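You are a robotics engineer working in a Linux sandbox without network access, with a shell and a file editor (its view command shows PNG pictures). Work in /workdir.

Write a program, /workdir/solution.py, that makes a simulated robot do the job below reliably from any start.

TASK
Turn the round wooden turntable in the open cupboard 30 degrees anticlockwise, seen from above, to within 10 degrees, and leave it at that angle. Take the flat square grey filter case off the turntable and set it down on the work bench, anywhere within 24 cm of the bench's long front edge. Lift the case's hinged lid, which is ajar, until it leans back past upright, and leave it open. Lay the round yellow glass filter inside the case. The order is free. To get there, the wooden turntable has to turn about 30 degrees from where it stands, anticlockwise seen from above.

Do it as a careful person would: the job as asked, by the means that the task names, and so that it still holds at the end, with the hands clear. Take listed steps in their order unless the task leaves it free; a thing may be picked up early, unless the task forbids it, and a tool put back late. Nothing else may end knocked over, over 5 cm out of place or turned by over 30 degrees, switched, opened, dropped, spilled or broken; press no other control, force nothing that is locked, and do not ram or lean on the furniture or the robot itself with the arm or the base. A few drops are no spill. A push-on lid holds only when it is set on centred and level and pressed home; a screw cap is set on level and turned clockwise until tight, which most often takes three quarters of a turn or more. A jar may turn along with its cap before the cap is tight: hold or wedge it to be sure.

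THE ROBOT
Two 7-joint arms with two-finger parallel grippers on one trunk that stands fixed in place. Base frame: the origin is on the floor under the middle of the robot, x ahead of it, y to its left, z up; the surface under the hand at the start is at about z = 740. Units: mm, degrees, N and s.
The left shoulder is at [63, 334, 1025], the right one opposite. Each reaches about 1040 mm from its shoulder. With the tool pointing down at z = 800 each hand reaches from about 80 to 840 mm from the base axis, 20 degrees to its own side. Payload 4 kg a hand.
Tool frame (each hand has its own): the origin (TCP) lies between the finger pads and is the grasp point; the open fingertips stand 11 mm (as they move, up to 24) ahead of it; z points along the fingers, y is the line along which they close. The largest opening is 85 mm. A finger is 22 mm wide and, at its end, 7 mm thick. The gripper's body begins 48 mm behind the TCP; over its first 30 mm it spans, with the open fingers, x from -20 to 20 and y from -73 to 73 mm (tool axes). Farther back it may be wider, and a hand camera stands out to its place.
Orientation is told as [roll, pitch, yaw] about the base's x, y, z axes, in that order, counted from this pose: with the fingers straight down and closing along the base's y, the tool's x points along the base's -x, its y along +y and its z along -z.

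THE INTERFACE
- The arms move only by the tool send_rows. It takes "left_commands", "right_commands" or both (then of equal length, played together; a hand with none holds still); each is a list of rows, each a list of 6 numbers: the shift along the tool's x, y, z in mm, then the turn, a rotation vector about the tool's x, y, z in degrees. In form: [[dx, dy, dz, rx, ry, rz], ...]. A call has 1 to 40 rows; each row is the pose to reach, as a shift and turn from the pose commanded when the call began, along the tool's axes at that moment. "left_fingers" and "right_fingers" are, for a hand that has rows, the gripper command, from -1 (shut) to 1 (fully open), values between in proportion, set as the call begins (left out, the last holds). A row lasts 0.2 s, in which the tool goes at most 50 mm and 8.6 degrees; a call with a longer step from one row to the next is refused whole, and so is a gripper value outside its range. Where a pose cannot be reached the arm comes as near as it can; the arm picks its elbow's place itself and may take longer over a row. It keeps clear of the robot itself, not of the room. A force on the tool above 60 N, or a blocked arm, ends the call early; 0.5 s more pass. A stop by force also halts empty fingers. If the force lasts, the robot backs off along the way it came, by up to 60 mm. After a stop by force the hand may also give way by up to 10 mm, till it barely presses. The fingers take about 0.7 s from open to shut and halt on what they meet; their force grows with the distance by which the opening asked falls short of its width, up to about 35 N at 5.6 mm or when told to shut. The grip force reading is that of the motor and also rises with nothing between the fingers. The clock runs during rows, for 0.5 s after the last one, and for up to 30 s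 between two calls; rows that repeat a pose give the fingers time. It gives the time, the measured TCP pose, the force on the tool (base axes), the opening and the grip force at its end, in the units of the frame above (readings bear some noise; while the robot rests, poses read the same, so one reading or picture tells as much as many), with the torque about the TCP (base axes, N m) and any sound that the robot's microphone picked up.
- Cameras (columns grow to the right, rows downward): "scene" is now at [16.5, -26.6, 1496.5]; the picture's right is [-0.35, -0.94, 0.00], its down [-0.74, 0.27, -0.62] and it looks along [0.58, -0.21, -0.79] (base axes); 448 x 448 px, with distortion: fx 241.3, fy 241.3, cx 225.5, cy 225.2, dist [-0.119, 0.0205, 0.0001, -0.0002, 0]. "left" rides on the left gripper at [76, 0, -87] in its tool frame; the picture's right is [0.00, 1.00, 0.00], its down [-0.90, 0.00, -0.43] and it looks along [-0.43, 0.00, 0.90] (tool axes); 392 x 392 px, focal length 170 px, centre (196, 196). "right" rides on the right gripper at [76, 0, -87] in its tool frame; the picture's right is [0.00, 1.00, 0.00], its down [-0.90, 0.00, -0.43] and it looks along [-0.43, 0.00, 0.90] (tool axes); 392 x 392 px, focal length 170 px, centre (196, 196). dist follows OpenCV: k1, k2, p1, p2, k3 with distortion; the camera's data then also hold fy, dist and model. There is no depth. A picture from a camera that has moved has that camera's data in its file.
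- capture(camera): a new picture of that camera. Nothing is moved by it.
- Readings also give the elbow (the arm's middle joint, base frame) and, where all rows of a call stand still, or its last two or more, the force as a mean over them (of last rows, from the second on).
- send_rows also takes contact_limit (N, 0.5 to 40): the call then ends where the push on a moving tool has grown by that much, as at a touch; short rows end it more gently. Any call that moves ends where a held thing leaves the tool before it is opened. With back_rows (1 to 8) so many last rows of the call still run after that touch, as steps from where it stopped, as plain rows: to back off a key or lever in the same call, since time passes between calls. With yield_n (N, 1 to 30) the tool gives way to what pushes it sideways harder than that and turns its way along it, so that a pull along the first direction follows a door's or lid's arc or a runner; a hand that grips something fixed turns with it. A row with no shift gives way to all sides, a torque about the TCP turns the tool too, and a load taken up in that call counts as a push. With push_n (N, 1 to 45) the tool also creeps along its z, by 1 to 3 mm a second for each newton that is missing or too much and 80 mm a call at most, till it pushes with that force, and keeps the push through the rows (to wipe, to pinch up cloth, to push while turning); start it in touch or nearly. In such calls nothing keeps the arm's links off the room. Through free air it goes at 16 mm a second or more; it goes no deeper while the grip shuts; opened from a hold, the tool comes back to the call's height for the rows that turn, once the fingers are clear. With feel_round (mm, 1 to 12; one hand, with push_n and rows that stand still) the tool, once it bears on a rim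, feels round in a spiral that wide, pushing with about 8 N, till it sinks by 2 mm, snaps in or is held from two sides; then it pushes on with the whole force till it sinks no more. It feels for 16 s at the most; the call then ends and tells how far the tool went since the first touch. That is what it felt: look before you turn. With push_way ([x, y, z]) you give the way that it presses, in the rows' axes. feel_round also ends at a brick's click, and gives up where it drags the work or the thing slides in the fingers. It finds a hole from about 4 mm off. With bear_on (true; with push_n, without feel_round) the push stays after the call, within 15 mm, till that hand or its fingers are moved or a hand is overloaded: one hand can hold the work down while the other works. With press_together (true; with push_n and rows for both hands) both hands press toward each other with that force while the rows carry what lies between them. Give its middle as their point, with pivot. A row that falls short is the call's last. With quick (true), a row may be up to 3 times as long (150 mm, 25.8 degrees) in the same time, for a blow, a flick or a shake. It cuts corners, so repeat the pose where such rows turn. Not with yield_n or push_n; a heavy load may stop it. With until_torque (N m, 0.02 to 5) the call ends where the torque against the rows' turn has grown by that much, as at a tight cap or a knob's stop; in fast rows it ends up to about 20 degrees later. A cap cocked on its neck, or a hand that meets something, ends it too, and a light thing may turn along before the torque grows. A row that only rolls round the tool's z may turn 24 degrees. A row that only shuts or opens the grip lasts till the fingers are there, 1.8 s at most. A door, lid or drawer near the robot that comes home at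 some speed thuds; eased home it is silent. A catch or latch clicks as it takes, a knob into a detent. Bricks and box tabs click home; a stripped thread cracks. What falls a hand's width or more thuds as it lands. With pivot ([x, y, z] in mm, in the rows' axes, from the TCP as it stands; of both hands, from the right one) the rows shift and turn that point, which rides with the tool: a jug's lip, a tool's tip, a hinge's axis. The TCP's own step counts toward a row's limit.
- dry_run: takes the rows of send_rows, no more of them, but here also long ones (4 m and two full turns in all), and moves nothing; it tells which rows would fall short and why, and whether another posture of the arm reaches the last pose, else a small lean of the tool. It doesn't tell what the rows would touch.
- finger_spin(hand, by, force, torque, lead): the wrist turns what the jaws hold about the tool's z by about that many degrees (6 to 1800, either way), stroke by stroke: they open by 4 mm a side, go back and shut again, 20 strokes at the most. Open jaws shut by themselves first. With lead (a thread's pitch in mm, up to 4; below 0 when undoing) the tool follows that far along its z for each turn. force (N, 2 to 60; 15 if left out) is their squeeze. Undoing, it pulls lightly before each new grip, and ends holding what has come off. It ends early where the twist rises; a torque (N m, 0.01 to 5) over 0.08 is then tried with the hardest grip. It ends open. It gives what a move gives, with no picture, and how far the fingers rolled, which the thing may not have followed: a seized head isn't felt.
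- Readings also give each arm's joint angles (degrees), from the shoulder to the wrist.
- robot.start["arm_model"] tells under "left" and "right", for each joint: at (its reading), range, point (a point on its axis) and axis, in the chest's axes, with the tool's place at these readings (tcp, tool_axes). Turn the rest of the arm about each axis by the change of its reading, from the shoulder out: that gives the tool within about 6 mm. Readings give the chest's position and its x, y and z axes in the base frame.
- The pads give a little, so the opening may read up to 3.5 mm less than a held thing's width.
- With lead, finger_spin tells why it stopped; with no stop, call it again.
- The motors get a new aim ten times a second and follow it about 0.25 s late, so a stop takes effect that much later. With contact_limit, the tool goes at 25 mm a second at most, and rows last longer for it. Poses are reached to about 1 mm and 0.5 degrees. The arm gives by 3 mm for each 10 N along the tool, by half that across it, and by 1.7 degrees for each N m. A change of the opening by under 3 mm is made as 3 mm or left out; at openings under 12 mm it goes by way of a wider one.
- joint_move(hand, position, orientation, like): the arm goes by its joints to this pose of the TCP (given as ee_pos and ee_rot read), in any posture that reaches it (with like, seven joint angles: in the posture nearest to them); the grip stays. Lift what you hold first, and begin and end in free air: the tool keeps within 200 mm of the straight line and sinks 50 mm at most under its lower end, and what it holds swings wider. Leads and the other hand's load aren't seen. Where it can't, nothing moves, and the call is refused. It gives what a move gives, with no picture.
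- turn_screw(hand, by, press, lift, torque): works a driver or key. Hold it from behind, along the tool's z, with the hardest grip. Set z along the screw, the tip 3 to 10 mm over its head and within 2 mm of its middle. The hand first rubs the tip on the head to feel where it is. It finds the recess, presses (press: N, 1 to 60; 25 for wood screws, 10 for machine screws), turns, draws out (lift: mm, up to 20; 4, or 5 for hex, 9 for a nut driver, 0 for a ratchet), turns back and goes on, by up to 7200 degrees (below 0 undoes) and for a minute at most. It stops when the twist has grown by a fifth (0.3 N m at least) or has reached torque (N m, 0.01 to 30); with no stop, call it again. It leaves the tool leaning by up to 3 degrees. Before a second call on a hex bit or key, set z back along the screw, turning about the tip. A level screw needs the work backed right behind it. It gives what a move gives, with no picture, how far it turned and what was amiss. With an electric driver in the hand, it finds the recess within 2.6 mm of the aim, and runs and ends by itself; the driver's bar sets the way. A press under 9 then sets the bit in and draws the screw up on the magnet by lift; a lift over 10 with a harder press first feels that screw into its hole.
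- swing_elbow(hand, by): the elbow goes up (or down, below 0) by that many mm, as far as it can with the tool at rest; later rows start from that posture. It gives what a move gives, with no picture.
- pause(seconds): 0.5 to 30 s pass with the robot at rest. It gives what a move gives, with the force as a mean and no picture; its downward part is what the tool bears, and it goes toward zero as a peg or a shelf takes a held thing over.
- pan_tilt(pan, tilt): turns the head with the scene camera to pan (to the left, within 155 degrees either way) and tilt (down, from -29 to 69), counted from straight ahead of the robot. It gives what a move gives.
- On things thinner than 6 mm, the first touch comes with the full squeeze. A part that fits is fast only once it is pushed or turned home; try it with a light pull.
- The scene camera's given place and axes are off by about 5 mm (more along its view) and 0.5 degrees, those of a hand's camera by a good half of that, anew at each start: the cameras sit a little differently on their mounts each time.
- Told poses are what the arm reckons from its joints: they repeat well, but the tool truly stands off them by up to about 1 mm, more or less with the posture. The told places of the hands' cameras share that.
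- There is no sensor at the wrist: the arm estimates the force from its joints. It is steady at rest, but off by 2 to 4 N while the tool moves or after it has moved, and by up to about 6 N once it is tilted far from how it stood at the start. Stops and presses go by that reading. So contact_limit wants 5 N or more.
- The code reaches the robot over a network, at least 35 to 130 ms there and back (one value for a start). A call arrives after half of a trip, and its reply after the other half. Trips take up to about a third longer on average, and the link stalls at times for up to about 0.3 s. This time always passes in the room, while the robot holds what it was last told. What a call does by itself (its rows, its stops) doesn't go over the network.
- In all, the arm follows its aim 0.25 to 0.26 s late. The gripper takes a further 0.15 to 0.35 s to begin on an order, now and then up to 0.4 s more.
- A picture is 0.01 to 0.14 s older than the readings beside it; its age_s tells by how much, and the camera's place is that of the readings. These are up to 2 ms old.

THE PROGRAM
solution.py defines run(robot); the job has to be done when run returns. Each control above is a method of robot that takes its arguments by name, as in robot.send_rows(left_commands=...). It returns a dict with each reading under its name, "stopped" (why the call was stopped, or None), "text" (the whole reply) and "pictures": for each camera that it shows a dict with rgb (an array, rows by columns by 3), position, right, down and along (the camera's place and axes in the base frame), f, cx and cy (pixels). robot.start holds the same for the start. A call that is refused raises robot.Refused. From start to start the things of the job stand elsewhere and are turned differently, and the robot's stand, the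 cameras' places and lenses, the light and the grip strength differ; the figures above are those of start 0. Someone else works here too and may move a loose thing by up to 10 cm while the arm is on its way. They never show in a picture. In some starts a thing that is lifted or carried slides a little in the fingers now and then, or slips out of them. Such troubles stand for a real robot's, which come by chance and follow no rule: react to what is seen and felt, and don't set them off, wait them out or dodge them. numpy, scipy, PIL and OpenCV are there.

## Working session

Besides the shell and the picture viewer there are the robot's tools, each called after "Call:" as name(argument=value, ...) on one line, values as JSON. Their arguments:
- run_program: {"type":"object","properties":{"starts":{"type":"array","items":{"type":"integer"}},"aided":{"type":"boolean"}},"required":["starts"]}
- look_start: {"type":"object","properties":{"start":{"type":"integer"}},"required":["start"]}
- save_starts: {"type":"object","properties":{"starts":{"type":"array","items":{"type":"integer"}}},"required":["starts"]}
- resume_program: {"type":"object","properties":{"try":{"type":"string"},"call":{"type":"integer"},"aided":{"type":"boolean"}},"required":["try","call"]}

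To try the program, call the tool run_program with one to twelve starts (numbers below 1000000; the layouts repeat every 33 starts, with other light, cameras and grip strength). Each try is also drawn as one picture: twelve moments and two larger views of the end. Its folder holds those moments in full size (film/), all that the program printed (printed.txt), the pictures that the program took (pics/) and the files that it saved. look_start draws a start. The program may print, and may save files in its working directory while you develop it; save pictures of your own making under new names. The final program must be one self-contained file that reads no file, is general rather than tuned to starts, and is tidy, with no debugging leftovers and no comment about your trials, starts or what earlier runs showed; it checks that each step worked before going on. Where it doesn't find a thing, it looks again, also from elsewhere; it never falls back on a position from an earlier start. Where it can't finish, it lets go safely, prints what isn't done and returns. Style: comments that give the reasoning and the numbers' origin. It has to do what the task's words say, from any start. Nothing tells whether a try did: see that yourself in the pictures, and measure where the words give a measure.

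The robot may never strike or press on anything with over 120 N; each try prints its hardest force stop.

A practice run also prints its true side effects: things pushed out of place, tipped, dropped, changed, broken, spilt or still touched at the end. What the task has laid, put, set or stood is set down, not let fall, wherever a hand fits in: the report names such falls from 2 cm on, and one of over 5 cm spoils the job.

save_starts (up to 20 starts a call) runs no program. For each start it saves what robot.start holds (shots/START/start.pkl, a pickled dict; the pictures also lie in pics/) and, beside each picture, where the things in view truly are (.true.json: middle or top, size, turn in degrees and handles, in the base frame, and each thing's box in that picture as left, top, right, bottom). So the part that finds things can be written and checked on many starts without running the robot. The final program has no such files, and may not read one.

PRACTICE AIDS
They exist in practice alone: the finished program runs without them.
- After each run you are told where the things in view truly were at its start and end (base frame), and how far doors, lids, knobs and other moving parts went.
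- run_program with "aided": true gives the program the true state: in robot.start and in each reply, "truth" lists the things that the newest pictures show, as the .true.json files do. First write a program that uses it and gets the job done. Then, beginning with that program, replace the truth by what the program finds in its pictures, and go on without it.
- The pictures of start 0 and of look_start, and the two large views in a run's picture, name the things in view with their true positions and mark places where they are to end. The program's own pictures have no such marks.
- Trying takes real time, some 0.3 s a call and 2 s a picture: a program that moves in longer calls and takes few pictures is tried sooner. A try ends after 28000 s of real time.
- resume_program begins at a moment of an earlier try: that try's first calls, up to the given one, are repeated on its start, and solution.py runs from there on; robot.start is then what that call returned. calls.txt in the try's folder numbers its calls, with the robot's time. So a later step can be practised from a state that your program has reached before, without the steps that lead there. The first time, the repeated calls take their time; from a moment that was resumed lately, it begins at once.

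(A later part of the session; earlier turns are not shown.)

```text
truly, at the end (base frame, mm): wooden turntable middle [911.0, -189.0, 973.0], turned to 31.5 degrees (shut 0.0, open 360.0); grey filter case middle [333.0, -530.0, 747.0], turned -121.0 degrees; bench front strip top [315.0, 0.0, 740.0], turned -90.0 degrees; grey filter case lid middle [397.0, -568.0, 797.0], turned to 119.4 degrees (shut 0.0, open 125.0); yellow filter middle [335.0, -531.0, 747.0], turned 167.0 degrees; grey filter case top [334.0, -530.0, 743.0], turned -121.0 degrees; ultra-wide lens front cap middle [480.0, -70.0, 799.0], turned -115.0 degrees; ultra-wide lens focus ring middle [480.0, -70.0, 787.0], turned to 0.0 degrees (shut 0.0, open 120.0); ultra-wide lens middle [480.0, -70.0, 771.0], turned -115.0 degrees; ultra-wide lens aperture ring middle [480.0, -70.0, 760.0], turned to 0.0 degrees (shut 0.0, open 51.0); right cupboard door middle [646.0, -455.0, 990.0], turned to 128.0 degrees (shut 0.0, open 128.0); wide-angle lens front cap middle [482.0, 68.0, 841.0], turned -70.0 degrees; reportage lens front cap middle [572.0, 0.0, 829.0], turned -82.0 degrees; wide-angle lens focus ring middle [482.0, 68.0, 804.0], turned to 0.0 degrees (shut 0.0, open 120.0); reportage lens focus ring middle [572.0, 0.0, 799.0], turned to 0.0 degrees (shut 0.0, open 120.0); wide-angle lens middle [482.0, 68.0, 792.0], turned -70.0 degrees
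truly, parts that move: wooden turntable turns from 0 (shut) to 360 (open) degrees: -0 at the start, -0 to 31.5 on the way, 31.5 at the end; grey filter case lid turns from 0 (shut) to 125 (open) degrees: 24.6 at the start, 22.8 to 119.4 on the way, 119.4 at the end; wide-angle lens focus ring turns from 0 (shut) to 120 (open) degrees: 0 at the start, 0 to 0 on the way, 0 at the end; right cupboard door turns from 0 (shut) to 128 (open) degrees: 128 at the start, 128 to 128 on the way, 128 at the end; cupboard wing latch turns from 0 (shut) to 90 (open) degrees: 90 at the start, 90 to 90 on the way, 90 at the end; ultra-wide lens focus ring turns from 0 (shut) to 120 (open) degrees: 0 at the start, 0 to 0 on the way, 0 at the end; telephoto lens aperture ring turns from 0 (shut) to 51 (open) degrees: 0 at the start, 0 to 0 on the way, 0 at the end; macro lens aperture ring turns from 0 (shut) to 60 (open) degrees: 0 at the start, 0 to 0 on the way, 0 at the end
laying the filter in the case: the filter is no longer where it was
Done: turntable at 30 degrees, lid at 118 degrees.

start 361: the program ran to its end; ended at 235 s after 100 calls; force stops 0; side effects: none; picture: runs/080_start361/film.png
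truly, at the start (base frame, mm): wooden turntable middle [960.0, -190.0, 973.0], turned to -0.0 degrees (shut 0.0, open 360.0); grey filter case middle [896.0, -121.0, 990.0], turned -85.0 degrees; bench front strip top [365.0, 0.0, 740.0], turned -90.0 degrees; grey filter case lid middle [901.0, -121.0, 1020.0], turned to 24.6 degrees (shut 0.0, open 125.0); yellow filter middle [405.0, 62.0, 743.0], turned -3.0 degrees; grey filter case top [897.0, -121.0, 986.0], turned -85.0 degrees; wide-angle lens front cap middle [532.0, 68.0, 841.0], turned -70.0 degrees; wide-angle lens focus ring middle [532.0, 68.0, 804.0], turned to 0.0 degrees (shut 0.0, open 120.0); wide-angle lens middle [532.0, 68.0, 792.0], turned -70.0 degrees
truly, at the end (base frame, mm): wooden turntable middle [960.0, -190.0, 973.0], turned to 29.3 degrees (shut 0.0, open 360.0); grey filter case middle [388.0, -259.0, 747.0], turned -135.0 degrees; bench front strip top [365.0, 0.0, 740.0], turned -90.0 degrees; grey filter case lid middle [440.0, -311.0, 797.0], turned to 118.4 degrees (shut 0.0, open 125.0); yellow filter middle [389.0, -262.0, 747.0], turned -3.0 degrees; grey filter case top [389.0, -260.0, 743.0], turned -135.0 degrees; ultra-wide lens front cap middle [530.0, -70.0, 799.0], turned -115.0 degrees; ultra-wide lens middle [530.0, -70.0, 771.0], turned -115.0 degrees; right cupboard door middle [696.0, -455.0, 990.0], turned to 128.0 degrees (shut 0.0, open 128.0); wide-angle lens front cap middle [532.0, 68.0, 841.0], turned -70.0 degrees; reportage lens front cap middle [622.0, 0.0, 829.0], turned -82.0 degrees; wide-angle lens focus ring middle [532.0, 68.0, 804.0], turned to 0.0 degrees (shut 0.0, open 120.0); reportage lens focus ring middle [622.0, 0.0, 799.0], turned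 to 0.0 degrees (shut 0.0, open 120.0); wide-angle lens middle [532.0, 68.0, 792.0], turned -70.0 degrees; reportage lens middle [622.0, 0.0, 786.0], turned -82.0 degrees
truly, parts that move: wooden turntable turns from 0 (shut) to 360 (open) degrees: -0 at the start, -0 to 29.3 on the way, 29.3 at the end; grey filter case lid turns from 0 (shut) to 125 (open) degrees: 24.6 at the start, 23.3 to 118.4 on the way, 118.4 at the end; wide-angle lens focus ring turns from 0 (shut) to 120 (open) degrees: 0 at the start, 0 to 0 on the way, 0 at the end; right cupboard door turns from 0 (shut) to 128 (open) degrees: 128 at the start, 128 to 128 on the way, 128 at the end; cupboard wing latch turns from 0 (shut) to 90 (open) degrees: 90 at the start, 90 to 90 on the way, 90 at the end; telephoto lens aperture ring turns from 0 (shut) to 51 (open) degrees: 0 at the start, 0 to 0 on the way, 0 at the end; portrait lens focus ring turns from 0 (shut) to 120 (open) degrees: 0 at the start, 0 to 0 on the way, 0 at the end; telephoto lens focus ring turns from 0 (shut) to 120 (open) degrees: 0 at the start, 0 to 0 on the way, 0 at the end
Done: turntable at 30 degrees, lid at 121 degrees.

start 362: the program ran to its end; ended at 302 s after 119 calls; force stops 0; side effects: none; picture: runs/080_start362/film.png
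truly, at the start (base frame, mm): wooden turntable middle [910.0, -190.0, 973.0], turned to -0.0 degrees (shut 0.0, open 360.0); grey filter case middle [844.0, -119.0, 990.0], turned -56.0 degrees; bench front strip top [315.0, 0.0, 740.0], turned -90.0 degrees; grey filter case lid middle [848.0, -116.0, 1020.0], turned to 24.6 degrees (shut 0.0, open 125.0); yellow filter middle [360.0, 64.0, 743.0], turned 110.0 degrees; grey filter case top [845.0, -118.0, 986.0], turned -56.0 degrees; wide-angle lens front cap middle [482.0, 68.0, 841.0], turned -70.0 degrees; wide-angle lens focus ring middle [482.0, 68.0, 804.0], turned to 0.0 degrees (shut 0.0, open 120.0); wide-angle lens middle [482.0, 68.0, 792.0], turned -70.0 degrees; cupboard wing latch middle [540.0, -545.0, 1172.0], turned to 90.0 degrees (shut 0.0, open 90.0); ultra-wide lens front cap middle [480.0, -70.0, 799.0], turned -115.0 degrees; reportage lens front cap middle [572.0, 0.0, 829.0], turned -82.0 degrees
truly, at the end (base frame, mm): wooden turntable middle [910.0, -190.0, 973.0], turned to 29.5 degrees (shut 0.0, open 360.0); grey filter case middle [339.0, -142.0, 747.0], turned -59.0 degrees; bench front strip top [315.0, 0.0, 740.0], turned -90.0 degrees; grey filter case lid middle [402.0, -104.0, 797.0], turned to 118.4 degrees (shut 0.0, open 125.0); yellow filter middle [342.0, -142.0, 747.0], turned -163.0 degrees; grey filter case top [339.0, -142.0, 743.0], turned -59.0 degrees; ultra-wide lens front cap middle [480.0, -70.0, 799.0], turned -115.0 degrees; ultra-wide lens focus ring middle [480.0, -70.0, 787.0], turned to 0.0 degrees (shut 0.0, open 120.0); ultra-wide lens middle [480.0, -70.0, 771.0], turned -115.0 degrees; right cupboard door middle [646.0, -455.0, 990.0], turned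 to 128.0 degrees (shut 0.0, open 128.0); wide-angle lens front cap middle [482.0, 68.0, 841.0], turned -70.0 degrees; reportage lens front cap middle [572.0, 0.0, 829.0], turned -82.0 degrees; wide-angle lens focus ring middle [482.0, 68.0, 804.0], turned to 0.0 degrees (shut 0.0, open 120.0); reportage lens focus ring middle [572.0, 0.0, 799.0], turned to 0.0 degrees (shut 0.0, open 120.0); wide-angle lens middle [482.0, 68.0, 792.0], turned -70.0 degrees; reportage lens middle [572.0, 0.0, 786.0], turned -82.0 degrees
truly, parts that move: wooden turntable turns from 0 (shut) to 360 (open) degrees: -0 at the start, -0 to 29.5 on the way, 29.5 at the end; grey filter case lid turns from 0 (shut) to 125 (open) degrees: 24.6 at the start, 23.1 to 118.4 on the way, 118.4 at the end; wide-angle lens focus ring turns from 0 (shut) to 120 (open) degrees: 0 at the start, 0 to 0 on the way, 0 at the end; cupboard wing latch turns from 0 (shut) to 90 (open) degrees: 90 at the start, 90 to 90 on the way, 90 at the end; right cupboard door turns from 0 (shut) to 128 (open) degrees: 128 at the start, 128 to 128 on the way, 128 at the end; telephoto lens aperture ring turns from 0 (shut) to 51 (open) degrees: 0 at the start, 0 to 0 on the way, 0 at the end; portrait lens focus ring turns from 0 (shut) to 120 (open) degrees: 0 at the start, 0 to 0 on the way, 0 at the end; telephoto lens focus ring turns from 0 (shut) to 120 (open) degrees: 0 at the start, 0 to 0 on the way, 0 at the end
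laying the filter in the case: the filter is no longer where it was
Done: turntable at 30 degrees, lid at 119 degrees.

start 354: the program ran to its end; ended at 329 s after 151 calls; force stops 0; side effects: none; picture: runs/080_start354/film.png
truly, at the start (base frame, mm): wooden turntable middle [960.0, -190.0, 973.0], turned to -0.0 degrees (shut 0.0, open 360.0); grey filter case middle [884.0, -85.0, 990.0], turned -135.0 degrees; bench front strip top [365.0, 0.0, 740.0], turned -90.0 degrees; grey filter case lid middle [888.0, -88.0, 1020.0], turned to 24.6 degrees (shut 0.0, open 125.0); yellow filter middle [347.0, 80.0, 743.0], turned 160.0 degrees; grey filter case top [885.0, -85.0, 986.0], turned -135.0 degrees; wide-angle lens front cap middle [532.0, 68.0, 841.0], turned -70.0 degrees; wide-angle lens focus ring middle [532.0, 68.0, 804.0], turned to 0.0 degrees (shut 0.0, open 120.0)
truly, at the end (base frame, mm): wooden turntable middle [960.0, -190.0, 973.0], turned to 29.0 degrees (shut 0.0, open 360.0); grey filter case middle [407.0, -258.0, 747.0], turned -179.0 degrees; bench front strip top [365.0, 0.0, 740.0], turned -90.0 degrees; grey filter case lid middle [408.0, -331.0, 798.0], turned to 117.8 degrees (shut 0.0, open 125.0); yellow filter middle [407.0, -259.0, 747.0], turned 160.0 degrees; grey filter case top [407.0, -259.0, 743.0], turned -179.0 degrees; ultra-wide lens front cap middle [530.0, -70.0, 799.0], turned -115.0 degrees; ultra-wide lens focus ring middle [530.0, -70.0, 787.0], turned to 0.0 degrees (shut 0.0, open 120.0); ultra-wide lens middle [530.0, -70.0, 771.0], turned -115.0 degrees; ultra-wide lens aperture ring middle [530.0, -70.0, 760.0], turned to 0.0 degrees (shut 0.0, open 51.0); right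 cupboard door middle [696.0, -455.0, 990.0], turned to 128.0 degrees (shut 0.0, open 128.0); wide-angle lens front cap middle [532.0, 68.0, 841.0], turned -70.0 degrees; reportage lens front cap middle [622.0, 0.0, 829.0], turned -82.0 degrees; wide-angle lens focus ring middle [532.0, 68.0, 804.0], turned to 0.0 degrees (shut 0.0, open 120.0); reportage lens focus ring middle [622.0, 0.0, 799.0], turned to 0.0 degrees (shut 0.0, open 120.0); wide-angle lens middle [532.0, 68.0, 792.0], turned -70.0 degrees
truly, parts that move: wooden turntable turns from 0 (shut) to 360 (open) degrees: -0 at the start, -0.2 to 29 on the way, 29 at the end; grey filter case lid turns from 0 (shut) to 125 (open) degrees: 24.6 at the start, 15.2 to 118 on the way, 117.8 at the end; wide-angle lens focus ring turns from 0 (shut) to 120 (open) degrees: 0 at the start, 0 to 0 on the way, 0 at the end; right cupboard door turns from 0 (shut) to 128 (open) degrees: 128 at the start, 128 to 128 on the way, 128 at the end; cupboard wing latch turns from 0 (shut) to 90 (open) degrees: 90 at the start, 90 to 90 on the way, 90 at the end; telephoto lens aperture ring turns from 0 (shut) to 51 (open) degrees: 0 at the start, 0 to 0 on the way, 0 at the end; portrait lens focus ring turns from 0 (shut) to 120 (open) degrees: 0 at the start, 0 to 0 on the way, 0 at the end; ultra-wide lens focus ring turns from 0 (shut) to 120 (open) degrees: 0 at the start, 0 to 0 on the way, 0 at the end
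setting the case on the bench: stopped in row 20 (right hand): the held thing left the tool; the commanded pose is now the measured one
setting the case on the bench: the case is no longer where it was
Done: turntable at 30 degrees, lid at 122 degrees.

start 355: the program ran to its end; ended at 225 s after 101 calls; force stops 0; side effects: none; picture: runs/080_start355/film.png
truly, at the start (base frame, mm): wooden turntable middle [910.0, -240.0, 973.0], turned to -0.0 degrees (shut 0.0, open 360.0); grey filter case middle [834.0, -135.0, 990.0], turned -135.0 degrees; bench front strip top [315.0, -50.0, 740.0], turned -90.0 degrees; grey filter case lid middle [838.0, -138.0, 1020.0], turned to 24.6 degrees (shut 0.0, open 125.0); yellow filter middle [371.0, 10.0, 743.0], turned 104.0 degrees; grey filter case top [835.0, -135.0, 986.0], turned -135.0 degrees; wide-angle lens front cap middle [482.0, 18.0, 841.0], turned -70.0 degrees; wide-angle lens focus ring middle [482.0, 18.0, 804.0], turned to 0.0 degrees (shut 0.0, open 120.0); wide-angle lens middle [482.0, 18.0, 792.0], turned -70.0 degrees; ultra-wide lens front cap middle [480.0, -120.0, 799.0], turned -115.0 degrees
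truly, at the end (base frame, mm): wooden turntable middle [910.0, -239.0, 973.0], turned to 30.5 degrees (shut 0.0, open 360.0); grey filter case middle [356.0, -259.0, 747.0], turned -180.0 degrees; bench front strip top [315.0, -50.0, 740.0], turned -90.0 degrees; grey filter case lid middle [357.0, -332.0, 798.0], turned to 117.8 degrees (shut 0.0, open 125.0); yellow filter middle [357.0, -261.0, 747.0], turned -168.0 degrees; grey filter case top [356.0, -259.0, 743.0], turned -180.0 degrees; ultra-wide lens front cap middle [480.0, -120.0, 799.0], turned -115.0 degrees; ultra-wide lens focus ring middle [480.0, -120.0, 787.0], turned to 0.0 degrees (shut 0.0, open 120.0); ultra-wide lens middle [480.0, -120.0, 771.0], turned -115.0 degrees; ultra-wide lens aperture ring middle [480.0, -120.0, 760.0], turned to 0.0 degrees (shut 0.0, open 51.0); wide-angle lens front cap middle [482.0, 18.0, 841.0], turned -70.0 degrees; reportage lens front cap middle [572.0, -50.0, 829.0], turned -82.0 degrees; wide-angle lens focus ring middle [482.0, 18.0, 804.0], turned to 0.0 degrees (shut 0.0, open 120.0); wide-angle lens middle [482.0, 18.0, 792.0], turned -70.0 degrees; reportage lens focus ring middle [572.0, -50.0, 799.0], turned to 0.0 degrees (shut 0.0, open 120.0); reportage lens middle [572.0, -50.0, 786.0], turned -82.0 degrees
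truly, parts that move: wooden turntable turns from 0 (shut) to 360 (open) degrees: -0 at the start, -0 to 30.5 on the way, 30.5 at the end; grey filter case lid turns from 0 (shut) to 125 (open) degrees: 24.6 at the start, 24 to 118 on the way, 117.8 at the end; wide-angle lens focus ring turns from 0 (shut) to 120 (open) degrees: 0 at the start, 0 to 0 on the way, 0 at the end; cupboard wing latch turns from 0 (shut) to 90 (open) degrees: 90 at the start, 90 to 90 on the way, 90 at the end; right cupboard door turns from 0 (shut) to 128 (open) degrees: 128 at the start, 128 to 128 on the way, 128 at the end; telephoto lens aperture ring turns from 0 (shut) to 51 (open) degrees: 0 at the start, 0 to 0 on the way, 0 at the end; ultra-wide lens focus ring turns from 0 (shut) to 120 (open) degrees: 0 at the start, 0 to 0 on the way, 0 at the end; portrait lens focus ring turns from 0 (shut) to 120 (open) degrees: 0 at the start, 0 to 0 on the way, 0 at the end
Done: turntable at 30 degrees, lid at 119 degrees.

start 356: the program ran to its end; ended at 213 s after 97 calls; force stops 0; side effects: none; picture: runs/080_start356/film.png
truly, at the start (base frame, mm): wooden turntable middle [960.0, -190.0, 973.0], turned to -0.0 degrees (shut 0.0, open 360.0); grey filter case middle [884.0, -84.0, 990.0], turned -135.0 degrees; bench front strip top [365.0, 0.0, 740.0], turned -90.0 degrees; grey filter case lid middle [888.0, -88.0, 1020.0], turned to 24.6 degrees (shut 0.0, open 125.0); yellow filter middle [330.0, 106.0, 743.0], turned 22.0 degrees; grey filter case top [885.0, -85.0, 986.0], turned -135.0 degrees; wide-angle lens front cap middle [532.0, 68.0, 841.0], turned -70.0 degrees; wide-angle lens focus ring middle [532.0, 68.0, 804.0], turned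 to 0.0 degrees (shut 0.0, open 120.0); cupboard wing latch middle [590.0, -545.0, 1172.0], turned to 90.0 degrees (shut 0.0, open 90.0)
truly, at the end (base frame, mm): wooden turntable middle [960.0, -190.0, 973.0], turned to 28.8 degrees (shut 0.0, open 360.0); grey filter case middle [408.0, -256.0, 747.0], turned -180.0 degrees; bench front strip top [365.0, 0.0, 740.0], turned -90.0 degrees; grey filter case lid middle [408.0, -330.0, 797.0], turned to 118.7 degrees (shut 0.0, open 125.0); yellow filter middle [408.0, -259.0, 747.0], turned 22.0 degrees; grey filter case top [408.0, -257.0, 743.0], turned -180.0 degrees; ultra-wide lens front cap middle [530.0, -70.0, 799.0], turned -115.0 degrees; ultra-wide lens focus ring middle [530.0, -70.0, 787.0], turned to 0.0 degrees (shut 0.0, open 120.0); ultra-wide lens middle [530.0, -70.0, 771.0], turned -115.0 degrees; ultra-wide lens aperture ring middle [530.0, -70.0, 760.0], turned to 0.0 degrees (shut 0.0, open 51.0); right cupboard door middle [696.0, -455.0, 990.0], turned to 128.0 degrees (shut 0.0, open 128.0); wide-angle lens front cap middle [532.0, 68.0, 841.0], turned -70.0 degrees; reportage lens front cap middle [622.0, 0.0, 829.0], turned -82.0 degrees; wide-angle lens focus ring middle [532.0, 68.0, 804.0], turned to 0.0 degrees (shut 0.0, open 120.0); reportage lens focus ring middle [622.0, 0.0, 799.0], turned to 0.0 degrees (shut 0.0, open 120.0); wide-angle lens middle [532.0, 68.0, 792.0], turned -70.0 degrees
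truly, parts that move: wooden turntable turns from 0 (shut) to 360 (open) degrees: -0 at the start, -0.1 to 28.8 on the way, 28.8 at the end; grey filter case lid turns from 0 (shut) to 125 (open) degrees: 24.6 at the start, 24.1 to 118.7 on the way, 118.7 at the end; wide-angle lens focus ring turns from 0 (shut) to 120 (open) degrees: 0 at the start, 0 to 0 on the way, 0 at the end; cupboard wing latch turns from 0 (shut) to 90 (open) degrees: 90 at the start, 90 to 90 on the way, 90 at the end; right cupboard door turns from 0 (shut) to 128 (open) degrees: 128 at the start, 128 to 128 on the way, 128 at the end; telephoto lens aperture ring turns from 0 (shut) to 51 (open) degrees: 0 at the start, 0 to 0 on the way, 0 at the end; telephoto lens focus ring turns from 0 (shut) to 120 (open) degrees: 0 at the start, 0 to 0 on the way, 0 at the end; portrait lens focus ring turns from 0 (shut) to 120 (open) degrees: 0 at the start, 0 to 0 on the way, 0 at the end
Done: turntable at 29 degrees, lid at 123 degrees.

start 357: the program ran to its end; ended at 540 s after 191 calls; force stops 0; side effects: filter case was dropped, not set down; picture: runs/080_start357/film.png
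truly, at the start (base frame, mm): wooden turntable middle [960.0, -140.0, 973.0], turned to -0.0 degrees (shut 0.0, open 360.0); grey filter case middle [884.0, -35.0, 990.0], turned -135.0 degrees; bench front strip top [365.0, 50.0, 740.0], turned -90.0 degrees; grey filter case lid middle [888.0, -38.0, 1020.0], turned to 24.6 degrees (shut 0.0, open 125.0); yellow filter middle [369.0, 167.0, 743.0], turned 83.0 degrees; grey filter case top [885.0, -35.0, 986.0], turned -135.0 degrees; wide-angle lens front cap middle [532.0, 118.0, 841.0], turned -70.0 degrees; cupboard wing latch middle [590.0, -495.0, 1172.0], turned to 90.0 degrees (shut 0.0, open 90.0); wide-angle lens focus ring middle [532.0, 118.0, 804.0], turned to 0.0 degrees (shut 0.0, open 120.0)
truly, at the end (base frame, mm): wooden turntable middle [960.0, -140.0, 973.0], turned to 30.3 degrees (shut 0.0, open 360.0); grey filter case middle [395.0, -257.0, 747.0], turned -177.0 degrees; bench front strip top [365.0, 50.0, 740.0], turned -90.0 degrees; grey filter case lid middle [400.0, -331.0, 797.0], turned to 118.6 degrees (shut 0.0, open 125.0); yellow filter middle [396.0, -258.0, 747.0], turned 77.0 degrees; grey filter case top [395.0, -258.0, 743.0], turned -177.0 degrees; ultra-wide lens front cap middle [530.0, -20.0, 799.0], turned -115.0 degrees; ultra-wide lens focus ring middle [530.0, -20.0, 787.0], turned to 0.0 degrees (shut 0.0, open 120.0); right cupboard door middle [696.0, -405.0, 990.0], turned to 128.0 degrees (shut 0.0, open 128.0); ultra-wide lens middle [530.0, -20.0, 771.0], turned -115.0 degrees; ultra-wide lens aperture ring middle [530.0, -20.0, 760.0], turned to 0.0 degrees (shut 0.0, open 51.0); rear lens cap middle [530.0, -20.0, 747.0], turned -115.0 degrees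; reportage lens front cap middle [622.0, 50.0, 829.0], turned -82.0 degrees; camera battery middle [556.0, -541.0, 750.0], turned -70.0 degrees; wide-angle lens front cap middle [532.0, 118.0, 841.0], turned -70.0 degrees
truly, parts that move: wooden turntable turns from 0 (shut) to 360 (open) degrees: -0 at the start, -0 to 30.3 on the way, 30.3 at the end; grey filter case lid turns from 0 (shut) to 125 (open) degrees: 24.6 at the start, 15.1 to 118.6 on the way, 118.6 at the end; cupboard wing latch turns from 0 (shut) to 90 (open) degrees: 90 at the start, 90 to 90 on the way, 90 at the end; wide-angle lens focus ring turns from 0 (shut) to 120 (open) degrees: 0 at the start, 0 to 0 on the way, 0 at the end; right cupboard door turns from 0 (shut) to 128 (open) degrees: 128 at the start, 128 to 128 on the way, 128 at the end; telephoto lens aperture ring turns from 0 (shut) to 51 (open) degrees: 0 at the start, 0 to 0 on the way, 0 at the end; telephoto lens focus ring turns from 0 (shut) to 120 (open) degrees: 0 at the start, 0 to 0 on the way, 0 at the end; ultra-wide lens focus ring turns from 0 (shut) to 120 (open) degrees: 0 at the start, 0 to 0 on the way, 0 at the end
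setting the case on the bench: stopped in row 10 (right hand): the held thing left the tool; the commanded pose is now the measured one
setting the case on the bench: stopped in row 5 (right hand): the held thing left the tool; the commanded pose is now the measured one
laying the filter in the case: the filter is no longer where it was
Done: turntable at 30 degrees, lid at 122 degrees.

start 358: the program ran to its end; ended at 208 s after 93 calls; force stops 0; side effects: none; picture: runs/080_start358/film.png
truly, at the start (base frame, mm): wooden turntable middle [910.0, -190.0, 973.0], turned to -0.0 degrees (shut 0.0, open 360.0); grey filter case middle [834.0, -85.0, 990.0], turned -135.0 degrees; bench front strip top [315.0, 0.0, 740.0], turned -90.0 degrees; grey filter case lid middle [838.0, -88.0, 1020.0], turned to 24.6 degrees (shut 0.0, open 125.0); yellow filter middle [351.0, 114.0, 743.0], turned 72.0 degrees; grey filter case top [835.0, -85.0, 986.0], turned -135.0 degrees; wide-angle lens front cap middle [482.0, 68.0, 841.0], turned -70.0 degrees; wide-angle lens focus ring middle [482.0, 68.0, 804.0], turned to 0.0 degrees (shut 0.0, open 120.0); cupboard wing latch middle [540.0, -545.0, 1172.0], turned to 90.0 degrees (shut 0.0, open 90.0); wide-angle lens middle [482.0, 68.0, 792.0], turned -70.0 degrees; reportage lens front cap middle [572.0, 0.0, 829.0], turned -82.0 degrees; ultra-wide lens front cap middle [480.0, -70.0, 799.0], turned -115.0 degrees
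truly, at the end (base frame, mm): wooden turntable middle [910.0, -190.0, 973.0], turned to 29.2 degrees (shut 0.0, open 360.0); grey filter case middle [358.0, -256.0, 747.0], turned -180.0 degrees; bench front strip top [315.0, 0.0, 740.0], turned -90.0 degrees; grey filter case lid middle [359.0, -329.0, 798.0], turned to 118.1 degrees (shut 0.0, open 125.0); yellow filter middle [359.0, -256.0, 747.0], turned 162.0 degrees; grey filter case top [358.0, -257.0, 743.0], turned -180.0 degrees; ultra-wide lens front cap middle [480.0, -70.0, 799.0], turned -115.0 degrees; ultra-wide lens focus ring middle [480.0, -70.0, 787.0], turned to 0.0 degrees (shut 0.0, open 120.0); ultra-wide lens middle [480.0, -70.0, 771.0], turned -115.0 degrees; ultra-wide lens aperture ring middle [480.0, -70.0, 760.0], turned to 0.0 degrees (shut 0.0, open 51.0); right cupboard door middle [646.0, -455.0, 990.0], turned to 128.0 degrees (shut 0.0, open 128.0); wide-angle lens front cap middle [482.0, 68.0, 841.0], turned -70.0 degrees; reportage lens front cap middle [572.0, 0.0, 829.0], turned -82.0 degrees; wide-angle lens focus ring middle [482.0, 68.0, 804.0], turned to 0.0 degrees (shut 0.0, open 120.0); reportage lens focus ring middle [572.0, 0.0, 799.0], turned to 0.0 degrees (shut 0.0, open 120.0); wide-angle lens middle [482.0, 68.0, 792.0], turned -70.0 degrees
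truly, parts that move: wooden turntable turns from 0 (shut) to 360 (open) degrees: -0 at the start, -0 to 29.2 on the way, 29.2 at the end; grey filter case lid turns from 0 (shut) to 125 (open) degrees: 24.6 at the start, 24.5 to 118.2 on the way, 118.1 at the end; wide-angle lens focus ring turns from 0 (shut) to 120 (open) degrees: 0 at the start, 0 to 0 on the way, 0 at the end; cupboard wing latch turns from 0 (shut) to 90 (open) degrees: 90 at the start, 90 to 90 on the way, 90 at the end; right cupboard door turns from 0 (shut) to 128 (open) degrees: 128 at the start, 128 to 128 on the way, 128 at the end; telephoto lens aperture ring turns from 0 (shut) to 51 (open) degrees: 0 at the start, 0 to 0 on the way, 0 at the end; telephoto lens focus ring turns from 0 (shut) to 120 (open) degrees: 0 at the start, 0 to 0 on the way, 0 at the end; portrait lens focus ring turns from 0 (shut) to 120 (open) degrees: 0 at the start, 0 to 0 on the way, 0 at the end
Done: turntable at 29 degrees, lid at 121 degrees.

start 359: the program ran to its end; ended at 253 s after 112 calls; force stops 0; side effects: none; picture: runs/080_start359/film.png
truly, at the start (base frame, mm): wooden turntable middle [910.0, -240.0, 973.0], turned to -0.0 degrees (shut 0.0, open 360.0); grey filter case middle [834.0, -134.0, 990.0], turned -135.0 degrees; bench front strip top [315.0, -50.0, 740.0], turned -90.0 degrees; grey filter case lid middle [838.0, -138.0, 1020.0], turned to 24.6 degrees (shut 0.0, open 125.0); yellow filter middle [356.0, 53.0, 743.0], turned 10.0 degrees; grey filter case top [835.0, -135.0, 986.0], turned -135.0 degrees; cupboard wing latch middle [540.0, -595.0, 1172.0], turned to 90.0 degrees (shut 0.0, open 90.0); wide-angle lens front cap middle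 [482.0, 18.0, 841.0], turned -70.0 degrees; right cupboard door middle [646.0, -505.0, 990.0], turned to 128.0 degrees (shut 0.0, open 128.0); wide-angle lens focus ring middle [482.0, 18.0, 804.0], turned to 0.0 degrees (shut 0.0, open 120.0); wide-angle lens middle [482.0, 18.0, 792.0], turned -70.0 degrees; reportage lens front cap middle [572.0, -50.0, 829.0], turned -82.0 degrees
truly, at the end (base frame, mm): wooden turntable middle [910.0, -240.0, 973.0], turned to 29.2 degrees (shut 0.0, open 360.0); grey filter case middle [357.0, -259.0, 747.0], turned 179.0 degrees; bench front strip top [315.0, -50.0, 740.0], turned -90.0 degrees; grey filter case lid middle [357.0, -332.0, 798.0], turned to 117.9 degrees (shut 0.0, open 125.0); yellow filter middle [357.0, -261.0, 747.0], turned 56.0 degrees; grey filter case top [357.0, -260.0, 743.0], turned 179.0 degrees; ultra-wide lens front cap middle [480.0, -120.0, 799.0], turned -115.0 degrees; ultra-wide lens focus ring middle [480.0, -120.0, 787.0], turned to 0.0 degrees (shut 0.0, open 120.0); ultra-wide lens middle [480.0, -120.0, 771.0], turned -115.0 degrees; ultra-wide lens aperture ring middle [480.0, -120.0, 760.0], turned to 0.0 degrees (shut 0.0, open 51.0); wide-angle lens front cap middle [482.0, 18.0, 841.0], turned -70.0 degrees; reportage lens front cap middle [572.0, -50.0, 829.0], turned -82.0 degrees; wide-angle lens focus ring middle [482.0, 18.0, 804.0], turned to 0.0 degrees (shut 0.0, open 120.0); wide-angle lens middle [482.0, 18.0, 792.0], turned -70.0 degrees; reportage lens focus ring middle [572.0, -50.0, 799.0], turned to 0.0 degrees (shut 0.0, open 120.0); reportage lens middle [572.0, -50.0, 786.0], turned -82.0 degrees
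truly, parts that move: wooden turntable turns from 0 (shut) to 360 (open) degrees: -0 at the start, -0 to 29.2 on the way, 29.2 at the end; grey filter case lid turns from 0 (shut) to 125 (open) degrees: 24.6 at the start, 24.4 to 118.1 on the way, 117.9 at the end; cupboard wing latch turns from 0 (shut) to 90 (open) degrees: 90 at the start, 90 to 90 on the way, 90 at the end; right cupboard door turns from 0 (shut) to 128 (open) degrees: 128 at the start, 128 to 128 on the way, 128 at the end; wide-angle lens focus ring turns from 0 (shut) to 120 (open) degrees: 0 at the start, 0 to 0 on the way, 0 at the end; ultra-wide lens focus ring turns from 0 (shut) to 120 (open) degrees: 0 at the start, 0 to 0 on the way, 0 at the end; telephoto lens aperture ring turns from 0 (shut) to 51 (open) degrees: 0 at the start, 0 to 0 on the way, 0 at the end; portrait lens focus ring turns from 0 (shut) to 120 (open) degrees: 0 at the start, 0 to 0 on the way, 0 at the end
laying the filter in the case: the filter is no longer where it was
Done: turntable at 29 degrees, lid at 120 degrees.
```

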